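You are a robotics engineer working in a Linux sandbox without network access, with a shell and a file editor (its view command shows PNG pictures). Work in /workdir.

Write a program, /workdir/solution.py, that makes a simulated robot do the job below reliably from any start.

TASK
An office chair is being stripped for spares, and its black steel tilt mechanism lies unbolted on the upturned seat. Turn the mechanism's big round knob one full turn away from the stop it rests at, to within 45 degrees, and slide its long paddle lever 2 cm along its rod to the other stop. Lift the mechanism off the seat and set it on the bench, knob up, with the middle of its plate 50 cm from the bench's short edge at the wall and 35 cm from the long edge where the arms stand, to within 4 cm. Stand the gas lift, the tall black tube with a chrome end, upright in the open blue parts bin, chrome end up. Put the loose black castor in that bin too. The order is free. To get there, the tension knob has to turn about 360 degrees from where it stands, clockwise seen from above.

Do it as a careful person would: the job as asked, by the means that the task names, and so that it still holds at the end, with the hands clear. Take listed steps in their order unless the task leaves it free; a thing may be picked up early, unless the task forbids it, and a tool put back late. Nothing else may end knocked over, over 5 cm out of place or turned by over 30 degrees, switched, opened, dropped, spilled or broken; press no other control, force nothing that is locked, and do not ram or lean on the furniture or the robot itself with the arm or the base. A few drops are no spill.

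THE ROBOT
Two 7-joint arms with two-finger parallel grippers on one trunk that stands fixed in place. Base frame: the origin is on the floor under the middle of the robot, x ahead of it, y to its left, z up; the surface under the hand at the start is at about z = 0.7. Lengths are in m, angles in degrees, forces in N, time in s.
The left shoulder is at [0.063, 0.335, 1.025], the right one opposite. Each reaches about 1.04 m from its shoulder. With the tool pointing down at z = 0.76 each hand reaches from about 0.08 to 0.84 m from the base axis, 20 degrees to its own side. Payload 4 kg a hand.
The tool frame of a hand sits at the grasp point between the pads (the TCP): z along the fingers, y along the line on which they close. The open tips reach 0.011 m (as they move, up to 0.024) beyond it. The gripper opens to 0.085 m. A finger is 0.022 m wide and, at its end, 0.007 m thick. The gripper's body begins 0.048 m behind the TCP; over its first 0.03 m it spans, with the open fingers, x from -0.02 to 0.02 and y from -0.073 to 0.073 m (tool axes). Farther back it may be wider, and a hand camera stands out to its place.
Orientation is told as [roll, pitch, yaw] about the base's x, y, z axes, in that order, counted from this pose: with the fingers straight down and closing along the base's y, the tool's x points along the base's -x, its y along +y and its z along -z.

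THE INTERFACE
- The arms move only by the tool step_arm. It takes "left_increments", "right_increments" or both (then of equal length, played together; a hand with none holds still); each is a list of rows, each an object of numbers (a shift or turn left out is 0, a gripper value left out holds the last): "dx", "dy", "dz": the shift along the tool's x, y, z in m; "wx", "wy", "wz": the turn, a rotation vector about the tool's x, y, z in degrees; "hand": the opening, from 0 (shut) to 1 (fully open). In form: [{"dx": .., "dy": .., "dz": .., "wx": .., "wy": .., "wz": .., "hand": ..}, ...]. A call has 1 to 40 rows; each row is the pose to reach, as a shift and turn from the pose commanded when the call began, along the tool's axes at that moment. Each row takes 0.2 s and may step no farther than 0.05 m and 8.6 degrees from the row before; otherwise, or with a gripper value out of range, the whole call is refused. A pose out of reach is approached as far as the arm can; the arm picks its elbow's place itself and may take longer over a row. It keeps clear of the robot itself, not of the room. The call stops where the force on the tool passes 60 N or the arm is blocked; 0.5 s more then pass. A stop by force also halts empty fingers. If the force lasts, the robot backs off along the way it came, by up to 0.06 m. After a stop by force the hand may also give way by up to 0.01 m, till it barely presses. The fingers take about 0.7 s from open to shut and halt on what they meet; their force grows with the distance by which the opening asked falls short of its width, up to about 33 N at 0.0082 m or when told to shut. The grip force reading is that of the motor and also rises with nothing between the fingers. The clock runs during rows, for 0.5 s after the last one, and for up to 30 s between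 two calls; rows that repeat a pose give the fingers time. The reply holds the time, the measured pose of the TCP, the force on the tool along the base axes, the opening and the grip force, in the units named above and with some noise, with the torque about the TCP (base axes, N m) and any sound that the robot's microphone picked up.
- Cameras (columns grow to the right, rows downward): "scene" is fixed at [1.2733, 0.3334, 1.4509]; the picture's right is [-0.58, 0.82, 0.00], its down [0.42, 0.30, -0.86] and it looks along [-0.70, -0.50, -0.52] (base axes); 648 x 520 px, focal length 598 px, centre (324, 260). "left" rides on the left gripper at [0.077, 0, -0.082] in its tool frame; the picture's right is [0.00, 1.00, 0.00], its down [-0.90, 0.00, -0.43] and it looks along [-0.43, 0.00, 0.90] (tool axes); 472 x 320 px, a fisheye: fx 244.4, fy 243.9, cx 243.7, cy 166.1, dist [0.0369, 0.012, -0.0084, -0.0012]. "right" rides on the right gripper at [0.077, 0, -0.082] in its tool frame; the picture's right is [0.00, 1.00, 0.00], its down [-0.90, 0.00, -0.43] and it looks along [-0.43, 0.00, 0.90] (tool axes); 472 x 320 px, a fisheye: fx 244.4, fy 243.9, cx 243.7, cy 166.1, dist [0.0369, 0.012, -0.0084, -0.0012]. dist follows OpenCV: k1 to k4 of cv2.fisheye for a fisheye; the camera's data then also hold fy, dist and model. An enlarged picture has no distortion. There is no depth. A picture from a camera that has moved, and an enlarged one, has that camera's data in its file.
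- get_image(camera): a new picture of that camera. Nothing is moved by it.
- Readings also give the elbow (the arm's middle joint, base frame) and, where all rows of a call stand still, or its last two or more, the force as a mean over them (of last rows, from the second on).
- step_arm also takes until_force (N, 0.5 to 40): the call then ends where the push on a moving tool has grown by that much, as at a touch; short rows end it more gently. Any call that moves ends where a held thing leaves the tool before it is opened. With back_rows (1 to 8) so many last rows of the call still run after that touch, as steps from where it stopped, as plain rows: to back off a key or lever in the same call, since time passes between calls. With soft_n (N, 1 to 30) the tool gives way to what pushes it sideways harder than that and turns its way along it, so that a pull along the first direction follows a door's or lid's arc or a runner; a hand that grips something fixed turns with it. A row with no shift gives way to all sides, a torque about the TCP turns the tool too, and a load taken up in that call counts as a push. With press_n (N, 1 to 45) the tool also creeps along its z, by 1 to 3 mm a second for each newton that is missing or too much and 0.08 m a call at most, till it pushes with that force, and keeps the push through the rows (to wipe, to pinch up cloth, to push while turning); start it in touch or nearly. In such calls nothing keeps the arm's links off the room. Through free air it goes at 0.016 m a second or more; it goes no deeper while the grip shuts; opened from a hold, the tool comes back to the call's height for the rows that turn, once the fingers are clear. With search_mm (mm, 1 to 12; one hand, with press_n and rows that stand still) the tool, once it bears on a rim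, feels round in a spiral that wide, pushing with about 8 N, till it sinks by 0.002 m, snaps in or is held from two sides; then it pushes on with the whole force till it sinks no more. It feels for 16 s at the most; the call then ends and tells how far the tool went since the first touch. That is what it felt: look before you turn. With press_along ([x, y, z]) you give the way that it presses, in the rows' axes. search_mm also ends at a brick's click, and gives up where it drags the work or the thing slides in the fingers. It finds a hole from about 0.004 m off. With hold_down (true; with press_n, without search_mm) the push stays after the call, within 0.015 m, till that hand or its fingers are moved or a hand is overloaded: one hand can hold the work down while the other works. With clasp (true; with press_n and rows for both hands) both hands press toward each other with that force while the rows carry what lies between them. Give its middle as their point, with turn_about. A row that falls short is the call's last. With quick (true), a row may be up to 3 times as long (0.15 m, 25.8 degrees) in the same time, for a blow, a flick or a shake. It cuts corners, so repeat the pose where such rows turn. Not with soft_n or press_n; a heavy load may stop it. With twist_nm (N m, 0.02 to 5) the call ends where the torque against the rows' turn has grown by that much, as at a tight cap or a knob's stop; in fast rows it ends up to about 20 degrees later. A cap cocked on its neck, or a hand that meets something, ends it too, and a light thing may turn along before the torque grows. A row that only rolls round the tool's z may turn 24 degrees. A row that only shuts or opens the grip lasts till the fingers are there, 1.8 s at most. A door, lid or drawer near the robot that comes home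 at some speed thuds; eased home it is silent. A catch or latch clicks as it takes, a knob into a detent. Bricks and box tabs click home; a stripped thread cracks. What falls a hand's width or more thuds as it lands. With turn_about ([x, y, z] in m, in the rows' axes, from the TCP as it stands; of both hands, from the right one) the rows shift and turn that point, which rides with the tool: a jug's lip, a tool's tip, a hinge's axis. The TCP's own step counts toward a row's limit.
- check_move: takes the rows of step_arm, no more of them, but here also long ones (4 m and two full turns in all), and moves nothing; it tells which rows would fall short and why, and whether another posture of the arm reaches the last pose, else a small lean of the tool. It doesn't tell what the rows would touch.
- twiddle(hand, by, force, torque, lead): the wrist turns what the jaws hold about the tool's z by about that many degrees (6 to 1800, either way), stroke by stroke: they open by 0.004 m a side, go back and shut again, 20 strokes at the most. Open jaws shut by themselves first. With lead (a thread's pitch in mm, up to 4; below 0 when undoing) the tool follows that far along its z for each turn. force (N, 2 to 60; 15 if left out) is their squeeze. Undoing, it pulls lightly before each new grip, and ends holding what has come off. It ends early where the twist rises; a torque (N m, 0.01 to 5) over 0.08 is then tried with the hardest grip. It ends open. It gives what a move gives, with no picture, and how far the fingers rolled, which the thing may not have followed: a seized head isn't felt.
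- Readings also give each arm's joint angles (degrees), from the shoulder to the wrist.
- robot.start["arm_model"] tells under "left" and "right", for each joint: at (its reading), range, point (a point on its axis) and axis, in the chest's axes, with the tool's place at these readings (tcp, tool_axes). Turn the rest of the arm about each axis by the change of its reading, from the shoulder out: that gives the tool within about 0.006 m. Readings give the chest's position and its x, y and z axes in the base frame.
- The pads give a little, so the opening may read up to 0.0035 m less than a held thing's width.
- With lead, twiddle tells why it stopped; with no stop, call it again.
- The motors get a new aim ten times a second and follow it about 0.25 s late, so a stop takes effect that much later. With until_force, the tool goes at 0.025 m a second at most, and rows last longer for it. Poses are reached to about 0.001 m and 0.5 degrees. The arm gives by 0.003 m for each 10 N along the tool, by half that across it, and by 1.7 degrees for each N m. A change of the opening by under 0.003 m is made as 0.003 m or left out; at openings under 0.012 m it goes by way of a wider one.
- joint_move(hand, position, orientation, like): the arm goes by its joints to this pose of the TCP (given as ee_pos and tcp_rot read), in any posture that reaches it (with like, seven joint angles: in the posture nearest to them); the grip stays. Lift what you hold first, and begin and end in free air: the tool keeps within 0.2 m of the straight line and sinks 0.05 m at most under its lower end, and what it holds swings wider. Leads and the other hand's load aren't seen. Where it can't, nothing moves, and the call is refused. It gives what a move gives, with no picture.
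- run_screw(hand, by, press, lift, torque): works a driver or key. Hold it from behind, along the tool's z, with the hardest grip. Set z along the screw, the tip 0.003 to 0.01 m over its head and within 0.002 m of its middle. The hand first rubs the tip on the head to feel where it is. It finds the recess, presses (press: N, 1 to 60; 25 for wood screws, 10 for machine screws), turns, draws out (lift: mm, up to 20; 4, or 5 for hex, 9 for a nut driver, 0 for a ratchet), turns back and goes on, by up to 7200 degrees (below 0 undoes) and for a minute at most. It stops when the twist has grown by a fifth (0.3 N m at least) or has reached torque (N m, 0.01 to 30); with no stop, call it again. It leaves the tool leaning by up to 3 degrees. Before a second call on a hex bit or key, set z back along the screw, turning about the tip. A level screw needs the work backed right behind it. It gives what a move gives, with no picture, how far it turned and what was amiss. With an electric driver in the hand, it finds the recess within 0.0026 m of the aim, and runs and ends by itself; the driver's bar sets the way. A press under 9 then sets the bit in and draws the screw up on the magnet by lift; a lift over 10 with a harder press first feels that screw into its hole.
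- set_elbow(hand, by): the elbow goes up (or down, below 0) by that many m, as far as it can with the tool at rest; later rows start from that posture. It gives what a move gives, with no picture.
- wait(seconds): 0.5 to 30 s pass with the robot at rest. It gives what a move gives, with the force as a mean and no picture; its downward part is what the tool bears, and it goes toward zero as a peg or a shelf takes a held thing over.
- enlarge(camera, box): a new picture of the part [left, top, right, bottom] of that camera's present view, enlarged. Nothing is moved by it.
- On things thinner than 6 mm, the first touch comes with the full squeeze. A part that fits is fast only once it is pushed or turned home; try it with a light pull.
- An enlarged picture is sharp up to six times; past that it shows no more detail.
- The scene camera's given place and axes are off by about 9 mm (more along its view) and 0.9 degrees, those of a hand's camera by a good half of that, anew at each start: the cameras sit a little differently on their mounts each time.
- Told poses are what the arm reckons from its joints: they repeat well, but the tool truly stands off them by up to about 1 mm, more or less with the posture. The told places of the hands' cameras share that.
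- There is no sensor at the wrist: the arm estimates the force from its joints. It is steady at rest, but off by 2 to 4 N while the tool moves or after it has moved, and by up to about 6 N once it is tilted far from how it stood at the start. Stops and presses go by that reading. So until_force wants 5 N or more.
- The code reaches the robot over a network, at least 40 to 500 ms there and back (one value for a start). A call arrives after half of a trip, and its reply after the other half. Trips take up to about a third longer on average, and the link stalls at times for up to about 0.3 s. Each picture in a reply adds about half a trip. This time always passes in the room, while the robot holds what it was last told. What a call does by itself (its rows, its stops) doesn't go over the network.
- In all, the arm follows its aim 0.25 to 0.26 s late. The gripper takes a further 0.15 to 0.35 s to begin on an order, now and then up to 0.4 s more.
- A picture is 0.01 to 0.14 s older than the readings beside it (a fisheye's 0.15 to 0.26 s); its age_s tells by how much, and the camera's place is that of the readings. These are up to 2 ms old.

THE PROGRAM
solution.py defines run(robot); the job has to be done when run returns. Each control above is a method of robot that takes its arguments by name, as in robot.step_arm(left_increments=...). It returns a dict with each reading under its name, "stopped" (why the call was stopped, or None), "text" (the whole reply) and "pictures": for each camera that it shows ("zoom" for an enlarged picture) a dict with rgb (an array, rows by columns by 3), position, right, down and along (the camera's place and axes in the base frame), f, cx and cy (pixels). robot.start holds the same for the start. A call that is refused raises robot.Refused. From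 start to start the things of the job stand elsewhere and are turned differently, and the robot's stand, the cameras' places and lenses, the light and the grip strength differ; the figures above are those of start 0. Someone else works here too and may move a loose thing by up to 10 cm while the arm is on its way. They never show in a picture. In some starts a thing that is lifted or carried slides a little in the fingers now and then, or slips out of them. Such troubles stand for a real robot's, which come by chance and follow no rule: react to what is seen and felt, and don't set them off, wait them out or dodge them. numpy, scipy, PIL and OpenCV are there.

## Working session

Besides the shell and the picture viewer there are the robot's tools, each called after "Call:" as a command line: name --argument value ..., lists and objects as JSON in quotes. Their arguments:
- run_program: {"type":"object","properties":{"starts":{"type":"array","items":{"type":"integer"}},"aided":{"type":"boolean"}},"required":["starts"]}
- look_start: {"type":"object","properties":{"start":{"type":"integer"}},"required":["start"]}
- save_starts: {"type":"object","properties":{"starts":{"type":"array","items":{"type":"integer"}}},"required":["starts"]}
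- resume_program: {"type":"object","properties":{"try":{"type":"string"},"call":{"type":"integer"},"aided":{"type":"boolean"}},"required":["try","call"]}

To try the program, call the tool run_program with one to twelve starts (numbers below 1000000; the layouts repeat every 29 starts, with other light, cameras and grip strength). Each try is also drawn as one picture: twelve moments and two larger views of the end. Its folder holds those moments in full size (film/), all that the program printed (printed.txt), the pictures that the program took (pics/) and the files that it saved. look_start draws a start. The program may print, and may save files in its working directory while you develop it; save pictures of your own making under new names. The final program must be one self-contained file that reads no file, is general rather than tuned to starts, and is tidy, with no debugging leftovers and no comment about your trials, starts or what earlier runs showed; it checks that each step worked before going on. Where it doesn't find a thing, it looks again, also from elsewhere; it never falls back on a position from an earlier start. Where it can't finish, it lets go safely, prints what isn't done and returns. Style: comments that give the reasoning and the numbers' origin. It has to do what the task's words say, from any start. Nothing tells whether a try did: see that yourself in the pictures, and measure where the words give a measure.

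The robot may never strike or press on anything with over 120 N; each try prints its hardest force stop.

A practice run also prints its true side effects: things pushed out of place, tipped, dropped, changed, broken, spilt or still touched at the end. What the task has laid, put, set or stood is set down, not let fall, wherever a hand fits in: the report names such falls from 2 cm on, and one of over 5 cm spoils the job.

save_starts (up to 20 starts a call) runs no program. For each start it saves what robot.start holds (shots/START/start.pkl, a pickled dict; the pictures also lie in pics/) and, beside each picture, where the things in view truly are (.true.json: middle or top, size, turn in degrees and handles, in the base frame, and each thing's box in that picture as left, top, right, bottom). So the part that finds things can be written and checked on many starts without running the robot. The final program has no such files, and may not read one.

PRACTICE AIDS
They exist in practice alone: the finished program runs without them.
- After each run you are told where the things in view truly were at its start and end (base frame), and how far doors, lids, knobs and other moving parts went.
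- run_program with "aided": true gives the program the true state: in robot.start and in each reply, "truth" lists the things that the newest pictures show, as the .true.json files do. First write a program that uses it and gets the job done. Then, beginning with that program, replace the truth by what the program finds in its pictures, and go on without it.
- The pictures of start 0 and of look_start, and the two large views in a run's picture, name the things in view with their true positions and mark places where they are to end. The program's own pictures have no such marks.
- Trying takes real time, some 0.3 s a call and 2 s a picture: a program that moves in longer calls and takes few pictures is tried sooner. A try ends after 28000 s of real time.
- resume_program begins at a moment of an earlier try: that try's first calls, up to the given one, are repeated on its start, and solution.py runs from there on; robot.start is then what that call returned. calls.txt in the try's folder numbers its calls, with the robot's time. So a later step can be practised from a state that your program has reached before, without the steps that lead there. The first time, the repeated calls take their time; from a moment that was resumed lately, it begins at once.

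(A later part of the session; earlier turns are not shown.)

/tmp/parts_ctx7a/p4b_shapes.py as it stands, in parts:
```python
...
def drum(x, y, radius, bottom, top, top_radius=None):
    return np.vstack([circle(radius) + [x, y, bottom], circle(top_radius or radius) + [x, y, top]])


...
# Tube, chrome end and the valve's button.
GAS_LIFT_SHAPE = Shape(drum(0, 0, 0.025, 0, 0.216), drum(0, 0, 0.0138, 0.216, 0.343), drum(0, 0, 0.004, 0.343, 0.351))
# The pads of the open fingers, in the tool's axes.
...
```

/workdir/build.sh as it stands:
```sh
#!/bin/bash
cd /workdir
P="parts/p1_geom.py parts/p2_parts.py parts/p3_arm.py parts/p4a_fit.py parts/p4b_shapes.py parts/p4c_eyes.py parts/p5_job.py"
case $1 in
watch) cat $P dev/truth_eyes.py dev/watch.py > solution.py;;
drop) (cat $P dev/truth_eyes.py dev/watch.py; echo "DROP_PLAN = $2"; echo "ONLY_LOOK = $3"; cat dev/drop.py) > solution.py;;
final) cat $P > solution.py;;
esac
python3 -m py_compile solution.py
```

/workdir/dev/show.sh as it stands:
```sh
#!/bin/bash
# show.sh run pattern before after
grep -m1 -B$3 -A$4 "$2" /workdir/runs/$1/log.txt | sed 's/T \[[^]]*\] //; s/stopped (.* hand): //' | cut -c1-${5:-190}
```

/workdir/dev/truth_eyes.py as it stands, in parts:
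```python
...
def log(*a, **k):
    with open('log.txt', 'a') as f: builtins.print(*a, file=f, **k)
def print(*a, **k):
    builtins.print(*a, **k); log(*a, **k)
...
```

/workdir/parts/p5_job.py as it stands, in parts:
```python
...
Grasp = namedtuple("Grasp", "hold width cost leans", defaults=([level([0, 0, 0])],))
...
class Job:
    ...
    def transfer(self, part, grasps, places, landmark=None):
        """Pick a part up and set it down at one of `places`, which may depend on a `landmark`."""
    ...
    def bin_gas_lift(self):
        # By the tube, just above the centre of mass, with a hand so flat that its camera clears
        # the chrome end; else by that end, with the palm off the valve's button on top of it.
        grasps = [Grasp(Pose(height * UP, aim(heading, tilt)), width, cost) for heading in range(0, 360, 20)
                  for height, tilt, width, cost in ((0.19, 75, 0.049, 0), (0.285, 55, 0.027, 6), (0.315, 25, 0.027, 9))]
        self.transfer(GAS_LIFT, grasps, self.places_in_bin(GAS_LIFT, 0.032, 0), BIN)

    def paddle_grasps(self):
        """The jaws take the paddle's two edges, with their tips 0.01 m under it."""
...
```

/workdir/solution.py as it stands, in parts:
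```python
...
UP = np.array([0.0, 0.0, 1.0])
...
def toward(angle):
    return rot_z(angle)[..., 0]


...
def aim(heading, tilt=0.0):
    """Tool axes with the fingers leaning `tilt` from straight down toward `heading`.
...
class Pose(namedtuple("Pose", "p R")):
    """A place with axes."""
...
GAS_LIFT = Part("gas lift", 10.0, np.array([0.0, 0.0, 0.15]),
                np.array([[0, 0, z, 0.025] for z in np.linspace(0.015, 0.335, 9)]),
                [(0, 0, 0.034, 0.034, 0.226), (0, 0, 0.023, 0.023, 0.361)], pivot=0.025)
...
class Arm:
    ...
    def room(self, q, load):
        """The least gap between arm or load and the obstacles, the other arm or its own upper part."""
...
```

```bash
cd /workdir && python3 - <<'E'
def rep(a,b):
    global s
    assert s.count(a)==1,a
    s=s.replace(a,b)
p='parts/p4b_shapes.py'; s=open(p).read()
rep("drum(0, 0, 0.025, 0, 0.216), drum(0, 0, 0.0138, 0.216, 0.343)","drum(0, 0, 0.0245, 0, 0.216), drum(0, 0, 0.0135, 0.216, 0.343)")
open(p,'w').write(s)
p='parts/p5_job.py'; s=open(p).read()
old=s[s.index("        # By the tube, just above"):s.index("        self.transfer(GAS_LIFT")]
rep(old,'''        # By the tube, just above the centre of mass, with a hand so flat that its camera clears
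        # the chrome end; else by that end, with the palm off the valve's button on top of it.
        # The hand stops 0.004 m short of the axis, to give its palm more room.
        grasps = [Grasp(Pose(height * UP - 0.004 * toward(heading), aim(heading, tilt)), width, cost)
                  for heading in range(0, 360, 20)
                  for height, tilt, width, cost in ((0.19, 75, 0.049, 0), (0.285, 55, 0.027, 6), (0.315, 25, 0.027, 9))]
''')
open(p,'w').write(s)
E
./build.sh final; cp solution.py /tmp/final_a.py
```

```text
(no output)
```

Call:
run_program --starts '[100,101,102,103,104,105,106,107,108,109,110,111]'

```text
start 100: the program ran to its end; ended at 521 s after 180 calls; force stops 0; side effects: none; picture: runs/021_start100/film.png
truly, at the start (base frame, m): tension knob middle [0.874, -0.072, 0.823], turned to 0.0 degrees (shut 0.0, open 720.0); tilt lock lever middle [0.676, -0.162, 0.776], slid to 0.0 (shut 0.0, open 0.02); tilt mechanism middle [0.874, -0.127, 0.792], turned -90.0 degrees; assembly bench top [0.638, 0.25, 0.7], turned -90.0 degrees; spare gas lift middle [0.432, -0.377, 0.872], turned 162.0 degrees; blue parts bin middle [0.349, 0.012, 0.762], turned -61.0 degrees; spare castor middle [0.406, 0.203, 0.727], turned -90.0 degrees; valve button of the spare gas lift middle [0.432, -0.377, 1.049], slid to -0.0 (shut 0.0, open 0.003)
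truly, at the end (base frame, m): tension knob middle [0.555, 0.426, 0.764], turned to 361.2 degrees (shut 0.0, open 720.0); tilt lock lever middle [0.528, 0.191, 0.721], slid to 0.02 (shut 0.0, open 0.02); tilt mechanism middle [0.603, 0.399, 0.733], turned -29.0 degrees; assembly bench top [0.638, 0.25, 0.7], turned -90.0 degrees; spare gas lift middle [0.41, 0.023, 0.876], turned 152.0 degrees; blue parts bin middle [0.349, 0.012, 0.762], turned -61.0 degrees; spare castor middle [0.301, -0.002, 0.731], turned -81.0 degrees; valve button of the spare gas lift middle [0.41, 0.023, 1.052], slid to -0.0 (shut 0.0, open 0.003)
truly, parts that move: tension knob turns from 0 (shut) to 720 (open) degrees: 0 at the start, 0 to 361.2 on the way, 361.2 at the end; tilt lock lever slides from 0 (shut) to 20 (open) mm: 0 at the start, 0 to 20 on the way, 20 at the end; valve button of the spare gas lift slides from 0 (shut) to 3 (open) mm: -0 at the start, -0 to -0 on the way, -0 at the end; spare castor wheel turns from 0 (shut) to 360 (open) degrees: 0 at the start, 0 to 1.6 on the way, 1.2 at the end
All done.

start 101: the program ran to its end; ended at 482 s after 181 calls; force stops 0; side effects: none; picture: runs/021_start101/film.png
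truly, at the start (base frame, m): tension knob middle [0.874, -0.122, 0.823], turned to 0.0 degrees (shut 0.0, open 720.0); tilt lock lever middle [0.676, -0.212, 0.776], slid to 0.0 (shut 0.0, open 0.02); tilt mechanism middle [0.874, -0.177, 0.792], turned -90.0 degrees; assembly bench top [0.638, 0.2, 0.7], turned -90.0 degrees; spare gas lift middle [0.512, -0.286, 0.872], turned -55.0 degrees; blue parts bin middle [0.414, -0.088, 0.762], turned -179.0 degrees; spare castor middle [0.406, 0.153, 0.727], turned -90.0 degrees; valve button of the spare gas lift middle [0.512, -0.286, 1.049], slid to -0.0 (shut 0.0, open 0.003); spare castor wheel middle [0.438, 0.15, 0.727], turned to 0.0 degrees (shut 0.0, open 360.0)
truly, at the end (base frame, m): tension knob middle [0.557, 0.379, 0.764], turned to 362.7 degrees (shut 0.0, open 720.0); tilt lock lever middle [0.529, 0.144, 0.721], slid to 0.02 (shut 0.0, open 0.02); tilt mechanism middle [0.605, 0.352, 0.733], turned -29.0 degrees; assembly bench top [0.638, 0.2, 0.7], turned -90.0 degrees; spare gas lift middle [0.426, -0.034, 0.876], turned -44.0 degrees; blue parts bin middle [0.414, -0.088, 0.762], turned -179.0 degrees; spare castor middle [0.393, -0.103, 0.731], turned -98.0 degrees; valve button of the spare gas lift middle [0.426, -0.034, 1.052], slid to -0.0 (shut 0.0, open 0.003)
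truly, parts that move: tension knob turns from 0 (shut) to 720 (open) degrees: 0 at the start, 0 to 362.7 on the way, 362.7 at the end; tilt lock lever slides from 0 (shut) to 20 (open) mm: 0 at the start, 0 to 20 on the way, 20 at the end; valve button of the spare gas lift slides from 0 (shut) to 3 (open) mm: -0 at the start, -0 to -0 on the way, -0 at the end; spare castor wheel turns from 0 (shut) to 360 (open) degrees: 0 at the start, -0.2 to 0 on the way, -0.2 at the end
All done.

start 102: the program ran to its end; ended at 652 s after 233 calls; force stops 0; side effects: none; picture: runs/021_start102/film.png
truly, at the start (base frame, m): tension knob middle [0.824, -0.121, 0.823], turned to 0.0 degrees (shut 0.0, open 720.0); tilt lock lever middle [0.626, -0.212, 0.776], slid to 0.0 (shut 0.0, open 0.02); tilt mechanism middle [0.824, -0.177, 0.792], turned -90.0 degrees; assembly bench top [0.588, 0.2, 0.7], turned -90.0 degrees; spare gas lift middle [0.293, -0.218, 0.872], turned -127.0 degrees; blue parts bin middle [0.38, -0.018, 0.762], turned -71.0 degrees; spare castor middle [0.356, 0.153, 0.727], turned -90.0 degrees; valve button of the spare gas lift middle [0.293, -0.218, 1.049], slid to -0.0 (shut 0.0, open 0.003); spare castor wheel middle [0.387, 0.15, 0.727], turned to 0.0 degrees (shut 0.0, open 360.0)
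truly, at the end (base frame, m): tension knob middle [0.506, 0.345, 0.764], turned to 359.0 degrees (shut 0.0, open 720.0); tilt lock lever middle [0.612, 0.134, 0.721], slid to 0.02 (shut 0.0, open 0.02); tilt mechanism middle [0.561, 0.349, 0.733], turned 4.0 degrees; assembly bench top [0.588, 0.2, 0.7], turned -90.0 degrees; spare gas lift middle [0.32, -0.021, 0.876], turned -126.0 degrees; blue parts bin middle [0.38, -0.018, 0.762], turned -71.0 degrees; spare castor middle [0.384, -0.004, 0.731], turned -130.0 degrees; valve button of the spare gas lift middle [0.32, -0.021, 1.052], slid to -0.0 (shut 0.0, open 0.003)
truly, parts that move: tension knob turns from 0 (shut) to 720 (open) degrees: 0 at the start, 0 to 359.1 on the way, 359 at the end; tilt lock lever slides from 0 (shut) to 20 (open) mm: 0 at the start, 0 to 20 on the way, 20 at the end; valve button of the spare gas lift slides from 0 (shut) to 3 (open) mm: -0 at the start, -0 to -0 on the way, -0 at the end; spare castor wheel turns from 0 (shut) to 360 (open) degrees: 0 at the start, -0.2 to 0 on the way, -0.1 at the end
Trying to stand the gas lift in the bin: the right arm stopped short: stopped (right hand): the held thing left the tool; the commanded pose is now the measured one
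Trying to stand the gas lift in the bin: the right arm stopped short: stopped (right hand): the held thing left the tool; the commanded pose is now the measured one
All done.

start 103: the program ran to its end; ended at 413 s after 149 calls; force stops 0; side effects: none; picture: runs/021_start103/film.png
truly, at the start (base frame, m): tension knob middle [0.874, -0.172, 0.823], turned to 0.0 degrees (shut 0.0, open 720.0); tilt lock lever middle [0.676, -0.262, 0.776], slid to 0.0 (shut 0.0, open 0.02); tilt mechanism middle [0.874, -0.227, 0.792], turned -90.0 degrees; assembly bench top [0.638, 0.15, 0.7], turned -90.0 degrees; spare gas lift middle [0.401, -0.375, 0.872], turned 60.0 degrees; blue parts bin middle [0.353, -0.117, 0.762], turned -146.0 degrees; spare castor middle [0.406, 0.103, 0.727], turned -90.0 degrees; spare castor wheel middle [0.438, 0.1, 0.727], turned to 0.0 degrees (shut 0.0, open 360.0)
truly, at the end (base frame, m): tension knob middle [0.539, 0.319, 0.764], turned to 361.0 degrees (shut 0.0, open 720.0); tilt lock lever middle [0.545, 0.082, 0.721], slid to 0.02 (shut 0.0, open 0.02); tilt mechanism middle [0.59, 0.299, 0.733], turned -21.0 degrees; assembly bench top [0.638, 0.15, 0.7], turned -90.0 degrees; spare gas lift middle [0.367, -0.187, 0.876], turned 60.0 degrees; blue parts bin middle [0.353, -0.117, 0.762], turned -146.0 degrees; spare castor middle [0.33, -0.115, 0.731], turned -69.0 degrees; valve button of the spare gas lift middle [0.367, -0.187, 1.052], slid to -0.0 (shut 0.0, open 0.003)
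truly, parts that move: tension knob turns from 0 (shut) to 720 (open) degrees: 0 at the start, 0 to 361 on the way, 361 at the end; tilt lock lever slides from 0 (shut) to 20 (open) mm: 0 at the start, 0 to 20 on the way, 20 at the end; spare castor wheel turns from 0 (shut) to 360 (open) degrees: 0 at the start, -0.1 to 0.3 on the way, 0.3 at the end; valve button of the spare gas lift slides from 0 (shut) to 3 (open) mm: -0 at the start, -0 to -0 on the way, -0 at the end
All done.

start 104: the program ran to its end; ended at 556 s after 201 calls; force stops 0; side effects: none; picture: runs/021_start104/film.png
truly, at the start (base frame, m): tension knob middle [0.874, -0.121, 0.823], turned to 0.0 degrees (shut 0.0, open 720.0); tilt lock lever middle [0.676, -0.212, 0.776], slid to 0.0 (shut 0.0, open 0.02); tilt mechanism middle [0.874, -0.177, 0.792], turned -90.0 degrees; assembly bench top [0.638, 0.2, 0.7], turned -90.0 degrees; spare gas lift middle [0.533, -0.421, 0.872], turned 13.0 degrees; blue parts bin middle [0.432, -0.034, 0.762], turned -161.0 degrees; spare castor middle [0.406, 0.153, 0.727], turned -90.0 degrees; valve button of the spare gas lift middle [0.533, -0.421, 1.049], slid to -0.0 (shut 0.0, open 0.003); spare castor wheel middle [0.437, 0.15, 0.727], turned to 0.0 degrees (shut 0.0, open 360.0)
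truly, at the end (base frame, m): tension knob middle [0.556, 0.37, 0.764], turned to 358.3 degrees (shut 0.0, open 720.0); tilt lock lever middle [0.564, 0.133, 0.721], slid to 0.02 (shut 0.0, open 0.02); tilt mechanism middle [0.607, 0.35, 0.733], turned -20.0 degrees; assembly bench top [0.638, 0.2, 0.7], turned -90.0 degrees; spare gas lift middle [0.47, -0.095, 0.876], turned 25.0 degrees; blue parts bin middle [0.432, -0.034, 0.762], turned -161.0 degrees; spare castor middle [0.433, 0.011, 0.731], turned -158.0 degrees; valve button of the spare gas lift middle [0.47, -0.095, 1.052], slid to -0.0 (shut 0.0, open 0.003)
truly, parts that move: tension knob turns from 0 (shut) to 720 (open) degrees: 0 at the start, 0 to 358.3 on the way, 358.3 at the end; tilt lock lever slides from 0 (shut) to 20 (open) mm: 0 at the start, 0 to 20 on the way, 20 at the end; valve button of the spare gas lift slides from 0 (shut) to 3 (open) mm: -0 at the start, -0 to -0 on the way, -0 at the end; spare castor wheel turns from 0 (shut) to 360 (open) degrees: 0 at the start, -1.6 to 0 on the way, -1.6 at the end
Trying to set the tilt mechanism at its place on the bench: the left arm stopped short: stopped (left hand): the held thing left the tool; the commanded pose is now the measured one
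All done.

start 105: the program ran to its end; ended at 539 s after 185 calls; force stops 0; side effects: none; picture: runs/021_start105/film.png
truly, at the start (base frame, m): tension knob middle [0.824, -0.072, 0.823], turned to 0.0 degrees (shut 0.0, open 720.0); tilt lock lever middle [0.626, -0.162, 0.776], slid to 0.0 (shut 0.0, open 0.02); tilt mechanism middle [0.824, -0.127, 0.792], turned -90.0 degrees; assembly bench top [0.588, 0.25, 0.7], turned -90.0 degrees; spare gas lift middle [0.237, -0.181, 0.872], turned 158.0 degrees; blue parts bin middle [0.279, 0.009, 0.762], turned -18.0 degrees; spare castor middle [0.356, 0.203, 0.727], turned -90.0 degrees; valve button of the spare gas lift middle [0.237, -0.181, 1.049], slid to -0.0 (shut 0.0, open 0.003)
truly, at the end (base frame, m): tension knob middle [0.556, 0.448, 0.764], turned to 361.9 degrees (shut 0.0, open 720.0); tilt lock lever middle [0.339, 0.353, 0.721], slid to 0.02 (shut 0.0, open 0.02); tilt mechanism middle [0.557, 0.393, 0.733], turned -89.0 degrees; assembly bench top [0.588, 0.25, 0.7], turned -90.0 degrees; spare gas lift middle [0.246, -0.036, 0.876], turned 154.0 degrees; blue parts bin middle [0.279, 0.009, 0.762], turned -18.0 degrees; spare castor middle [0.27, 0.022, 0.731], turned -77.0 degrees; valve button of the spare gas lift middle [0.246, -0.036, 1.052], slid to -0.0 (shut 0.0, open 0.003)
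truly, parts that move: tension knob turns from 0 (shut) to 720 (open) degrees: 0 at the start, 0 to 361.9 on the way, 361.9 at the end; tilt lock lever slides from 0 (shut) to 20 (open) mm: 0 at the start, 0 to 20 on the way, 20 at the end; valve button of the spare gas lift slides from 0 (shut) to 3 (open) mm: -0 at the start, -0 to -0 on the way, -0 at the end; spare castor wheel turns from 0 (shut) to 360 (open) degrees: 0 at the start, -0.3 to 0 on the way, -0.3 at the end
Trying to set the tilt mechanism at its place on the bench: the left arm stopped short: stopped (left hand): the held thing left the tool; the commanded pose is now the measured one
All done.

start 106: the program ran to its end; ended at 725 s after 260 calls; force stops 0; side effects: none; picture: runs/021_start106/film.png
truly, at the start (base frame, m): tension knob middle [0.924, -0.171, 0.823], turned to 0.0 degrees (shut 0.0, open 720.0); tilt lock lever middle [0.726, -0.262, 0.776], slid to 0.0 (shut 0.0, open 0.02); tilt mechanism middle [0.924, -0.227, 0.792], turned -90.0 degrees; assembly bench top [0.688, 0.15, 0.7], turned -90.0 degrees; spare gas lift middle [0.517, -0.402, 0.872], turned 4.0 degrees; blue parts bin middle [0.462, -0.224, 0.762], turned -2.0 degrees; spare castor middle [0.456, 0.103, 0.727], turned -90.0 degrees; valve button of the spare gas lift middle [0.517, -0.402, 1.049], slid to -0.0 (shut 0.0, open 0.003)
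truly, at the end (base frame, m): tension knob middle [0.613, 0.323, 0.764], turned to 359.8 degrees (shut 0.0, open 720.0); tilt lock lever middle [0.572, 0.089, 0.721], slid to 0.02 (shut 0.0, open 0.02); tilt mechanism middle [0.659, 0.293, 0.733], turned -32.0 degrees; assembly bench top [0.688, 0.15, 0.7], turned -90.0 degrees; spare gas lift middle [0.485, -0.174, 0.876], turned 15.0 degrees; blue parts bin middle [0.462, -0.224, 0.762], turned -2.0 degrees; spare castor middle [0.44, -0.236, 0.731], turned -103.0 degrees; valve button of the spare gas lift middle [0.485, -0.174, 1.052], slid to -0.0 (shut 0.0, open 0.003)
truly, parts that move: tension knob turns from 0 (shut) to 720 (open) degrees: 0 at the start, 0 to 359.8 on the way, 359.8 at the end; tilt lock lever slides from 0 (shut) to 20 (open) mm: 0 at the start, 0 to 20 on the way, 20 at the end; valve button of the spare gas lift slides from 0 (shut) to 3 (open) mm: -0 at the start, -0 to -0 on the way, -0 at the end; spare castor wheel turns from 0 (shut) to 360 (open) degrees: 0 at the start, -2.2 to 0 on the way, -1.3 at the end
Trying to put the castor in the bin: what the right hand holds is sliding out
Trying to put the castor in the bin: what the right hand holds is sliding out
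Trying to put the castor in the bin: what the right hand holds is sliding out
Trying to stand the gas lift in the bin: the right arm stopped short: stopped (right hand): the held thing left the tool; the commanded pose is now the measured one
All done.

start 107: the program ran to its end; ended at 469 s after 182 calls; force stops 0; side effects: none; picture: runs/021_start107/film.png
truly, at the start (base frame, m): tension knob middle [0.874, -0.121, 0.823], turned to 0.0 degrees (shut 0.0, open 720.0); tilt lock lever middle [0.676, -0.212, 0.776], slid to 0.0 (shut 0.0, open 0.02); tilt mechanism middle [0.874, -0.177, 0.792], turned -90.0 degrees; assembly bench top [0.638, 0.2, 0.7], turned -90.0 degrees; spare gas lift middle [0.393, -0.251, 0.872], turned -176.0 degrees; blue parts bin middle [0.344, -0.067, 0.762], turned 103.0 degrees; spare castor middle [0.406, 0.153, 0.727], turned -90.0 degrees; valve button of the spare gas lift middle [0.393, -0.251, 1.049], slid to -0.0 (shut 0.0, open 0.003)
truly, at the end (base frame, m): tension knob middle [0.552, 0.378, 0.764], turned to 361.2 degrees (shut 0.0, open 720.0); tilt lock lever middle [0.527, 0.143, 0.721], slid to 0.02 (shut 0.0, open 0.02); tilt mechanism middle [0.6, 0.352, 0.733], turned -29.0 degrees; assembly bench top [0.638, 0.2, 0.7], turned -90.0 degrees; spare gas lift middle [0.278, -0.06, 0.876], turned 177.0 degrees; blue parts bin middle [0.344, -0.067, 0.762], turned 103.0 degrees; spare castor middle [0.347, -0.051, 0.731], turned -137.0 degrees; valve button of the spare gas lift middle [0.278, -0.06, 1.052], slid to -0.0 (shut 0.0, open 0.003)
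truly, parts that move: tension knob turns from 0 (shut) to 720 (open) degrees: 0 at the start, 0 to 361.2 on the way, 361.2 at the end; tilt lock lever slides from 0 (shut) to 20 (open) mm: 0 at the start, 0 to 20 on the way, 20 at the end; valve button of the spare gas lift slides from 0 (shut) to 3 (open) mm: -0 at the start, -0 to -0 on the way, -0 at the end; spare castor wheel turns from 0 (shut) to 360 (open) degrees: 0 at the start, -0.2 to 0 on the way, -0.1 at the end
All done.

start 108: the program ran to its end; ended at 388 s after 159 calls; force stops 0; side effects: none; picture: runs/021_start108/film.png
truly, at the start (base frame, m): tension knob middle [0.824, -0.122, 0.823], turned to 0.0 degrees (shut 0.0, open 720.0); tilt lock lever middle [0.626, -0.212, 0.776], slid to 0.0 (shut 0.0, open 0.02); tilt mechanism middle [0.824, -0.177, 0.792], turned -90.0 degrees; assembly bench top [0.588, 0.2, 0.7], turned -90.0 degrees; spare gas lift middle [0.389, -0.236, 0.872], turned -45.0 degrees; blue parts bin middle [0.315, -0.08, 0.762], turned 79.0 degrees; spare castor middle [0.356, 0.153, 0.727], turned -90.0 degrees; valve button of the spare gas lift middle [0.389, -0.236, 1.049], slid to -0.0 (shut 0.0, open 0.003)
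truly, at the end (base frame, m): tension knob middle [0.496, 0.36, 0.764], turned to 358.5 degrees (shut 0.0, open 720.0); tilt lock lever middle [0.532, 0.126, 0.721], slid to 0.02 (shut 0.0, open 0.02); tilt mechanism middle [0.55, 0.347, 0.733], turned -14.0 degrees; assembly bench top [0.588, 0.2, 0.7], turned -90.0 degrees; spare gas lift middle [0.264, -0.053, 0.876], turned -36.0 degrees; blue parts bin middle [0.315, -0.08, 0.762], turned 79.0 degrees; spare castor middle [0.321, -0.105, 0.731], turned -23.0 degrees; valve button of the spare gas lift middle [0.264, -0.053, 1.052], slid to -0.0 (shut 0.0, open 0.003)
truly, parts that move: tension knob turns from 0 (shut) to 720 (open) degrees: 0 at the start, 0 to 358.5 on the way, 358.5 at the end; tilt lock lever slides from 0 (shut) to 20 (open) mm: 0 at the start, 0 to 20 on the way, 20 at the end; valve button of the spare gas lift slides from 0 (shut) to 3 (open) mm: -0 at the start, -0 to -0 on the way, -0 at the end; spare castor wheel turns from 0 (shut) to 360 (open) degrees: 0 at the start, 0 to 0.3 on the way, 0.3 at the end
All done.

start 109: the program ran to its end; ended at 700 s after 235 calls; force stops 0; side effects: none; picture: runs/021_start109/film.png
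truly, at the start (base frame, m): tension knob middle [0.824, -0.122, 0.823], turned to 0.0 degrees (shut 0.0, open 720.0); tilt lock lever middle [0.626, -0.212, 0.776], slid to 0.0 (shut 0.0, open 0.02); tilt mechanism middle [0.824, -0.177, 0.792], turned -90.0 degrees; assembly bench top [0.588, 0.2, 0.7], turned -90.0 degrees; spare gas lift middle [0.468, -0.249, 0.872], turned 95.0 degrees; blue parts bin middle [0.373, -0.024, 0.762], turned 113.0 degrees; spare castor middle [0.356, 0.153, 0.727], turned -90.0 degrees; valve button of the spare gas lift middle [0.468, -0.249, 1.049], slid to -0.0 (shut 0.0, open 0.003)
truly, at the end (base frame, m): tension knob middle [0.501, 0.351, 0.764], turned to 371.4 degrees (shut 0.0, open 720.0); tilt lock lever middle [0.593, 0.133, 0.721], slid to 0.02 (shut 0.0, open 0.02); tilt mechanism middle [0.556, 0.352, 0.733], turned 0.0 degrees; assembly bench top [0.588, 0.2, 0.7], turned -90.0 degrees; spare gas lift middle [0.329, -0.069, 0.876], turned 94.0 degrees; blue parts bin middle [0.373, -0.024, 0.762], turned 113.0 degrees; spare castor middle [0.377, -0.006, 0.731], turned -127.0 degrees; valve button of the spare gas lift middle [0.329, -0.069, 1.052], slid to -0.0 (shut 0.0, open 0.003)
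truly, parts that move: tension knob turns from 0 (shut) to 720 (open) degrees: 0 at the start, 0 to 371.4 on the way, 371.4 at the end; tilt lock lever slides from 0 (shut) to 20 (open) mm: 0 at the start, 0 to 20 on the way, 20 at the end; valve button of the spare gas lift slides from 0 (shut) to 3 (open) mm: -0 at the start, -0 to -0 on the way, -0 at the end; spare castor wheel turns from 0 (shut) to 360 (open) degrees: 0 at the start, -0.3 to 0 on the way, -0.3 at the end
Trying to set the tilt mechanism at its place on the bench: the right arm stopped short: stopped (right hand): the held thing left the tool; the commanded pose is now the measured one
Trying to set the tilt mechanism at its place on the bench: the right arm stopped short: stopped (right hand): the held thing left the tool; the commanded pose is now the measured one
Trying to stand the gas lift in the bin: the right arm stopped short: stopped (right hand): the held thing left the tool; the commanded pose is now the measured one
All done.

start 110: the program ran to its end; ended at 413 s after 149 calls; force stops 0; side effects: none; picture: runs/021_start110/film.png
truly, at the start (base frame, m): tension knob middle [0.924, -0.171, 0.823], turned to 0.0 degrees (shut 0.0, open 720.0); tilt lock lever middle [0.726, -0.262, 0.776], slid to 0.0 (shut 0.0, open 0.02); tilt mechanism middle [0.924, -0.227, 0.792], turned -90.0 degrees; assembly bench top [0.688, 0.15, 0.7], turned -90.0 degrees; spare gas lift middle [0.567, -0.374, 0.872], turned -88.0 degrees; blue parts bin middle [0.421, -0.238, 0.762], turned 82.0 degrees; spare castor middle [0.456, 0.103, 0.727], turned -90.0 degrees; valve button of the spare gas lift middle [0.567, -0.374, 1.049], slid to -0.0 (shut 0.0, open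 0.003)
truly, at the end (base frame, m): tension knob middle [0.607, 0.324, 0.764], turned to 360.2 degrees (shut 0.0, open 720.0); tilt lock lever middle [0.558, 0.093, 0.721], slid to 0.02 (shut 0.0, open 0.02); tilt mechanism middle [0.653, 0.293, 0.733], turned -34.0 degrees; assembly bench top [0.688, 0.15, 0.7], turned -90.0 degrees; spare gas lift middle [0.36, -0.214, 0.876], turned -77.0 degrees; blue parts bin middle [0.421, -0.238, 0.762], turned 82.0 degrees; spare castor middle [0.427, -0.26, 0.731], turned -16.0 degrees; valve button of the spare gas lift middle [0.36, -0.214, 1.052], slid to -0.0 (shut 0.0, open 0.003)
truly, parts that move: tension knob turns from 0 (shut) to 720 (open) degrees: 0 at the start, 0 to 360.2 on the way, 360.2 at the end; tilt lock lever slides from 0 (shut) to 20 (open) mm: 0 at the start, 0 to 20 on the way, 20 at the end; valve button of the spare gas lift slides from 0 (shut) to 3 (open) mm: -0 at the start, -0 to -0 on the way, -0 at the end; spare castor wheel turns from 0 (shut) to 360 (open) degrees: 0 at the start, -1.2 to 0 on the way, -1 at the end
All done.

start 111: the program ran to its end; ended at 575 s after 206 calls; force stops 0; side effects: none; picture: runs/021_start111/film.png
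truly, at the start (base frame, m): tension knob middle [0.874, -0.122, 0.823], turned to 0.0 degrees (shut 0.0, open 720.0); tilt lock lever middle [0.676, -0.212, 0.776], slid to 0.0 (shut 0.0, open 0.02); tilt mechanism middle [0.874, -0.177, 0.792], turned -90.0 degrees; assembly bench top [0.638, 0.2, 0.7], turned -90.0 degrees; spare gas lift middle [0.378, -0.407, 0.872], turned 15.0 degrees; blue parts bin middle [0.426, -0.006, 0.762], turned 70.0 degrees; spare castor middle [0.406, 0.153, 0.727], turned -90.0 degrees; valve button of the spare gas lift middle [0.378, -0.407, 1.049], slid to -0.0 (shut 0.0, open 0.003)
truly, at the end (base frame, m): tension knob middle [0.555, 0.365, 0.764], turned to 359.0 degrees (shut 0.0, open 720.0); tilt lock lever middle [0.586, 0.13, 0.721], slid to 0.02 (shut 0.0, open 0.02); tilt mechanism middle [0.608, 0.35, 0.733], turned -15.0 degrees; assembly bench top [0.638, 0.2, 0.7], turned -90.0 degrees; spare gas lift middle [0.473, -0.048, 0.876], turned 18.0 degrees; blue parts bin middle [0.426, -0.006, 0.762], turned 70.0 degrees; spare castor middle [0.381, 0.011, 0.731], turned -128.0 degrees; valve button of the spare gas lift middle [0.473, -0.049, 1.052], slid to -0.0 (shut 0.0, open 0.003)
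truly, parts that move: tension knob turns from 0 (shut) to 720 (open) degrees: 0 at the start, 0 to 359 on the way, 359 at the end; tilt lock lever slides from 0 (shut) to 20 (open) mm: 0 at the start, 0 to 20 on the way, 20 at the end; valve button of the spare gas lift slides from 0 (shut) to 3 (open) mm: -0 at the start, -0 to -0 on the way, -0 at the end; spare castor wheel turns from 0 (shut) to 360 (open) degrees: 0 at the start, -1.3 to 0.7 on the way, -0.6 at the end
Trying to stand the gas lift in the bin: the right arm stopped short: stopped (right hand): the held thing left the tool; the commanded pose is now the measured one
All done.
```

```bash
cd /workdir; ls runs/021_start106; sed -n 14,34p runs/021_start106/calls.txt | cut -c1-220; ./build.sh watch
```

```text
calls.txt
film
film.png
pics
printed.txt
solution.py
14 51.4 s joint_move
15 52.5 s wait
16 52.6 s get_image
17 53.9 s enlarge
18 60.5 s joint_move
19 61.6 s joint_move
20 62.6 s joint_move
21 63.6 s joint_move
22 65.5 s step_arm
23 67.2 s joint_move
24 68.3 s joint_move
25 70.3 s joint_move
26 72.3 s joint_move
27 74.0 s wait
28 75.1 s joint_move
29 77.1 s joint_move
30 78.6 s joint_move
31 80.4 s joint_move
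32 82.9 s step_arm
33 84.2 s step_arm
34 85.7 s joint_move
```

View /workdir/runs/021_start106/film.png

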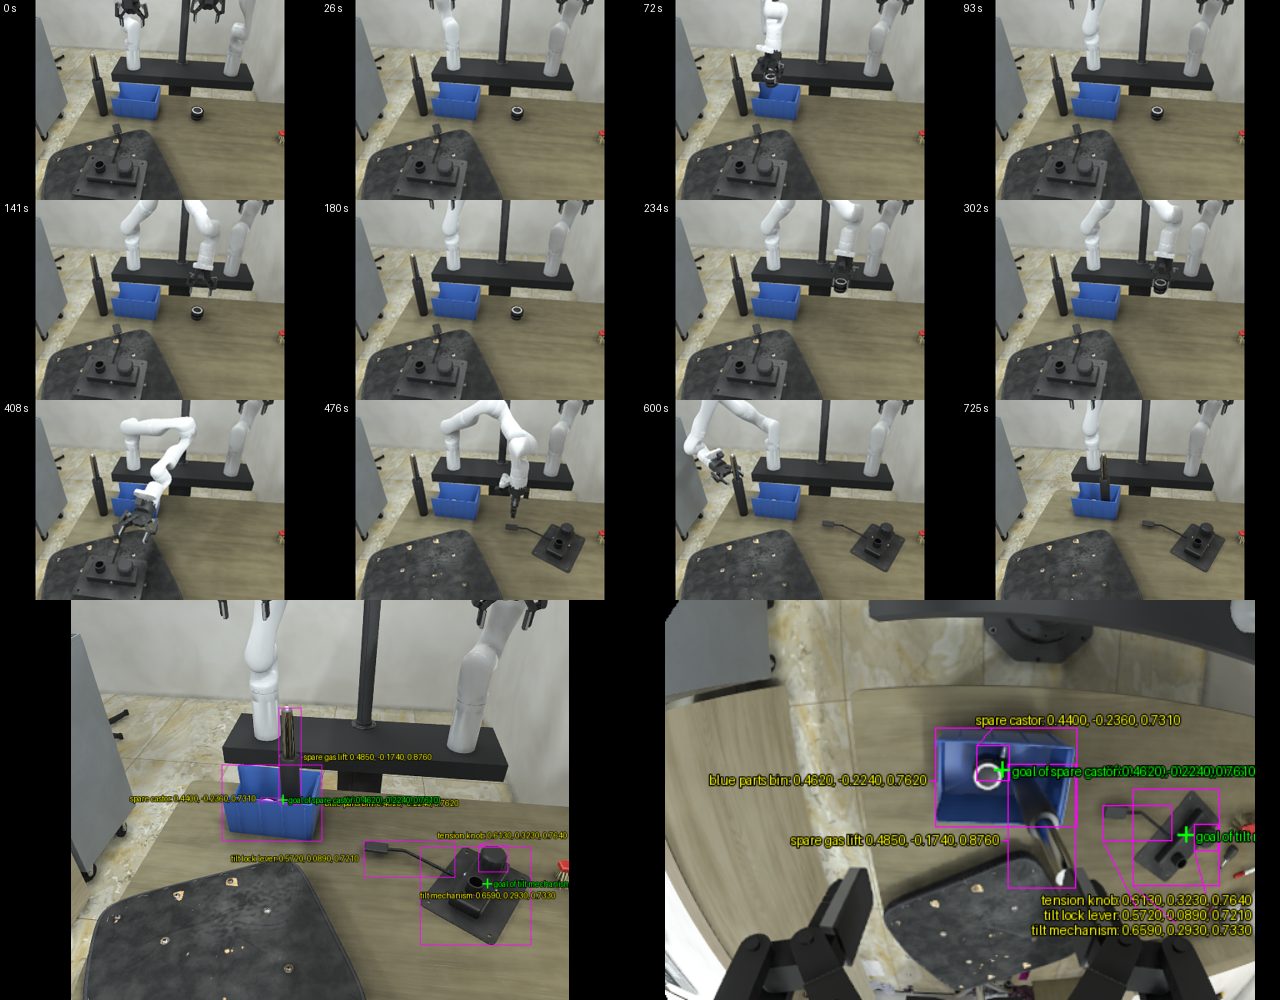

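Call:
run_program --starts '[106,109]' --aided true

```text
start 106: the program ran to its end; ended at 565 s after 210 calls; force stops 0; side effects: none; picture: runs/022_start106/film.png
truly, at the start (base frame, m): tension knob middle [0.924, -0.171, 0.823], turned to 0.0 degrees (shut 0.0, open 720.0); tilt lock lever middle [0.726, -0.262, 0.776], slid to 0.0 (shut 0.0, open 0.02); tilt mechanism middle [0.924, -0.227, 0.792], turned -90.0 degrees; assembly bench top [0.688, 0.15, 0.7], turned -90.0 degrees; spare gas lift middle [0.517, -0.402, 0.872], turned 4.0 degrees; blue parts bin middle [0.462, -0.224, 0.762], turned -2.0 degrees; spare castor middle [0.456, 0.103, 0.727], turned -90.0 degrees; valve button of the spare gas lift middle [0.517, -0.402, 1.049], slid to -0.0 (shut 0.0, open 0.003)
truly, at the end (base frame, m): tension knob middle [0.632, 0.346, 0.764], turned to 360.3 degrees (shut 0.0, open 720.0); tilt lock lever middle [0.529, 0.132, 0.721], slid to 0.02 (shut 0.0, open 0.02); tilt mechanism middle [0.669, 0.305, 0.733], turned -48.0 degrees; assembly bench top [0.688, 0.15, 0.7], turned -90.0 degrees; spare gas lift middle [0.487, -0.171, 0.876], turned 11.0 degrees; blue parts bin middle [0.462, -0.224, 0.762], turned -2.0 degrees; spare castor middle [0.44, -0.238, 0.731], turned -103.0 degrees; valve button of the spare gas lift middle [0.487, -0.171, 1.052], slid to -0.0 (shut 0.0, open 0.003)
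truly, parts that move: tension knob turns from 0 (shut) to 720 (open) degrees: 0 at the start, 0 to 360.3 on the way, 360.3 at the end; tilt lock lever slides from 0 (shut) to 20 (open) mm: 0 at the start, 0 to 20 on the way, 20 at the end; valve button of the spare gas lift slides from 0 (shut) to 3 (open) mm: -0 at the start, -0 to -0 on the way, -0 at the end; spare castor wheel turns from 0 (shut) to 360 (open) degrees: 0 at the start, -1.7 to 0 on the way, -0.8 at the end
Trying to put the castor in the bin: what the right hand holds is sliding out
Trying to set the tilt mechanism at its place on the bench: the right arm stopped short: stopped (right hand): the held thing left the tool; the commanded pose is now the measured one
All done.

start 109: the program ran to its end; ended at 456 s after 190 calls; force stops 0; side effects: none; picture: runs/022_start109/film.png
truly, at the start (base frame, m): tension knob middle [0.824, -0.122, 0.823], turned to 0.0 degrees (shut 0.0, open 720.0); tilt lock lever middle [0.626, -0.212, 0.776], slid to 0.0 (shut 0.0, open 0.02); tilt mechanism middle [0.824, -0.177, 0.792], turned -90.0 degrees; assembly bench top [0.588, 0.2, 0.7], turned -90.0 degrees; spare gas lift middle [0.468, -0.249, 0.872], turned 95.0 degrees; blue parts bin middle [0.373, -0.024, 0.762], turned 113.0 degrees; spare castor middle [0.356, 0.153, 0.727], turned -90.0 degrees; valve button of the spare gas lift middle [0.468, -0.249, 1.049], slid to -0.0 (shut 0.0, open 0.003)
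truly, at the end (base frame, m): tension knob middle [0.503, 0.352, 0.764], turned to 358.8 degrees (shut 0.0, open 720.0); tilt lock lever middle [0.606, 0.139, 0.721], slid to 0.02 (shut 0.0, open 0.02); tilt mechanism middle [0.558, 0.355, 0.733], turned 3.0 degrees; assembly bench top [0.588, 0.2, 0.7], turned -90.0 degrees; spare gas lift middle [0.327, -0.062, 0.876], turned 99.0 degrees; blue parts bin middle [0.373, -0.024, 0.762], turned 113.0 degrees; spare castor middle [0.376, -0.005, 0.731], turned -126.0 degrees; valve button of the spare gas lift middle [0.327, -0.062, 1.052], slid to -0.0 (shut 0.0, open 0.003)
truly, parts that move: tension knob turns from 0 (shut) to 720 (open) degrees: 0 at the start, 0 to 358.8 on the way, 358.8 at the end; tilt lock lever slides from 0 (shut) to 20 (open) mm: 0 at the start, 0 to 20 on the way, 20 at the end; valve button of the spare gas lift slides from 0 (shut) to 3 (open) mm: -0 at the start, -0 to -0 on the way, -0 at the end; spare castor wheel turns from 0 (shut) to 360 (open) degrees: 0 at the start, -0.1 to 0 on the way, -0.1 at the end
All done.
```

```bash
cd /workdir && dev/show.sh 022_start106 "Trying to put" 12 14 175 | sed 's/q \[[^]]*\]//'; echo; dev/show.sh 022_start106 "Trying to set" 5 3 175| sed 's/q \[[^]]*\]//'; cat > /tmp/a.py <<'E'
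import re,glob
for d in sorted(glob.glob('/workdir/runs/01[5-9]*')+glob.glob('/workdir/runs/02[02]*')):
    try: L=open(d+'/log.txt').read()
    except: continue
    seg=L.split('STEP bin_castor')
    if len(seg)<2: continue
    seg=seg[1].split('STEP')[0]
    w=[(float(m[1]),float(m[2])) for m in re.finditer(r' w ([\d.]+) ([\d.]+) q',seg) if float(m[2])>10]
    if w and (w[0][0]-min(x for x,_ in w)>0.0005): print(d[-11:],w[0],[round(x*1000,1) for x,_ in w])
E
./py /tmp/a.py
```

```text
        truth {'wheel': (0.0,)}
   15   48.1 wait r [0.4835, 0.1016, 0.8551] [0, 14, 167] F [1.9, -0.8, -1.5] w 0.0853 0.1  
      fit castor p008_right n9 score 0.74 seen 1.00 e [-4  1  1] -1
      fit castor p009_rightZ n1 score 0.91 seen 1.00 e [-5  1 -1] -1
    FIND castor any=0 n=1 e [-5  1  0] -1 cpu 0.7 
   18   53.6 joint r [0.4742, 0.1028, 0.8548] [0, 14, 167] F [2.3, 0.2, -1.0] w 0.0853 0.1  
   19   54.7 joint r [0.4787, 0.102, 0.8186] [0, 14, 167] F [0.6, 1.6, 0.0] w 0.0853 0.0  
   20   55.7 joint r [0.4832, 0.1007, 0.7824] [0, 14, 167] F [1.2, 0.8, -0.1] w 0.0853 0.0  
   21   56.7 joint r [0.4874, 0.0999, 0.7459] [0, 14, 167] F [1.3, 0.5, -0.2] w 0.0853 0.0  
   22   58.6 step_ r [0.4873, 0.0999, 0.7463] [0, 14, 167] F [1.3, 0.8, -0.2] w 0.0623 26.6  
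   23   60.8 joint r [0.4869, 0.0994, 0.8825] [0, 14, 167] F [0.3, 1.0, -1.0] w 0.0601 26.5  
        truth {'cas': (0.455, 0.101, 0.861, -88.0, 92), 'wheel': (-1.3,)}
Trying to put the castor in the bin: what the right hand holds is sliding out
   24   62.4 wait r [0.4869, 0.0994, 0.8823] [0, 14, 167] F [0.3, 0.9, -1.1] w 0.0601 27.1  
   25   70.2 step_ r [0.4876, 0.1003, 0.7476] [0, 14, 167] F [0.8, 2.0, 2.2] w 0.0601 26.5  stopped in row 36 (right hand): the force on the tool
        truth {'cas': (0.456, 0.102, 0.727, -88.0, 92)}
   26   71.5 step_ r [0.4867, 0.1003, 0.7478] [0, 14, 167] F [0.8, 2.4, 2.3] w 0.076 0.0  
        truth {'cas': (0.455, 0.102, 0.727, -89.0, 90)}
   27   72.9 joint r [0.4743, 0.1036, 0.8569] [0, 14, 167] F [0.6, 1.6, -0.3] w 0.076 0.0  
   28   74.2 step_ r [0.4743, 0.1035, 0.8567] [0, 14, 167] F [0.6, 1.5, -0.2] w 0.085 0.1  
STEP survey cpu 24 knob 0
   29   79.9 joint r [0.3597, -0.2849, 1.2197] [0, 0, 0] F [-0.2, 1.8, -0.5] w 0.085 0.1  
   30   81.0 wait r [0.3598, -0.2851, 1.2198] [0, 0, 0] F [-0.1, 1.9, -0.5] w 0.085 0.1  
      fit bin p010_left n2 score 0.53 seen 1.00 e [6 0 0] 2
      fit bin p011_right n2 score 0.54 seen 1.00 e [0 2 0] -1
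      fit bin p012_rightZ n1 score 0.59 seen 1.00 e [0 0 1] 0
    FIND bin any=1 n=2 e [0 0 0] 0 cpu 1.1 

        truth {'mech': (0.919, -0.247, 0.887, -89.0, 19), 'knob': (1.1,)}
   89  264.7 joint r [0.8236, 0.0564, 0.9354] [-52, 64, 145] F [1.0, 3.6, -14.3] w 0.0569 26.6  
        truth {'mech': (0.851, 0.021, 0.887, -62.0, 19)}
   90  266.5 joint r [0.6394, 0.2954, 0.9501] [-52, 65, 175] F [1.2, 2.1, -1.5] w 0.0007 2.4  the held thing left the tool; the commanded pose
        truth {'mech': (0.67, 0.295, 0.733, -34.0, 0)}
Trying to set the tilt mechanism at its place on the bench: the right arm stopped short: the held thing left the tool; the commanded pose is now the measured one
   91  268.2 wait r [0.64, 0.2952, 0.9482] [-52, 65, 175] F [1.9, 3.1, -0.7] w 0.0 21.8  
   92  270.2 step_ r [0.6398, 0.2951, 0.9449] [-52, 65, 175] F [1.9, 2.7, 0.0] w 0.0158 0.1  
   93  272.4 joint r [0.6111, 0.2603, 1.0077] [-53, 65, 175] F [3.1, 2.9, 0.0] w 0.0158 0.1  
018_start63 (0.06, 34.9) [60.0, 60.0, 60.0, 60.0, 60.0, 60.0, 0.0, 0.0]
018_start64 (0.062, 33.5) [62.0, 62.0, 62.0, 62.0, 62.0, 62.0, 0.0, 0.0]
018_start65 (0.0599, 29.7) [59.9, 59.9, 59.9, 59.9, 59.9, 59.9, 0.0, 0.0]
018_start66 (0.0601, 35.6) [60.1, 60.1, 60.1, 60.1, 60.1, 60.1, 60.1, 0.0, 0.0]
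018_start67 (0.06, 38.7) [60.0, 60.0, 60.0, 60.0, 60.0, 60.0, 60.0, 60.0, 0.0, 0.0]
018_start68 (0.06, 37.9) [60.0, 60.0, 60.0, 60.0, 60.0, 60.0, 60.0, 60.0, 0.0, 0.0]
018_start69 (0.06, 24.5) [60.0, 60.0, 60.0, 60.0, 60.0, 60.0, 0.0, 0.0]
018_start70 (0.06, 39.7) [60.0, 60.0, 60.0, 60.0, 60.0, 0.0, 0.0]
018_start71 (0.0619, 43.6) [61.9, 61.9, 61.9, 61.9, 61.9, 0.0, 0.0]
018_start72 (0.0598, 26.3) [59.8, 59.8, 59.8, 59.8, 59.8, 59.8, 59.8, 0.0, 0.0]
22_start106 (0.0623, 26.6) [62.3, 60.1, 60.1, 60.1]
```

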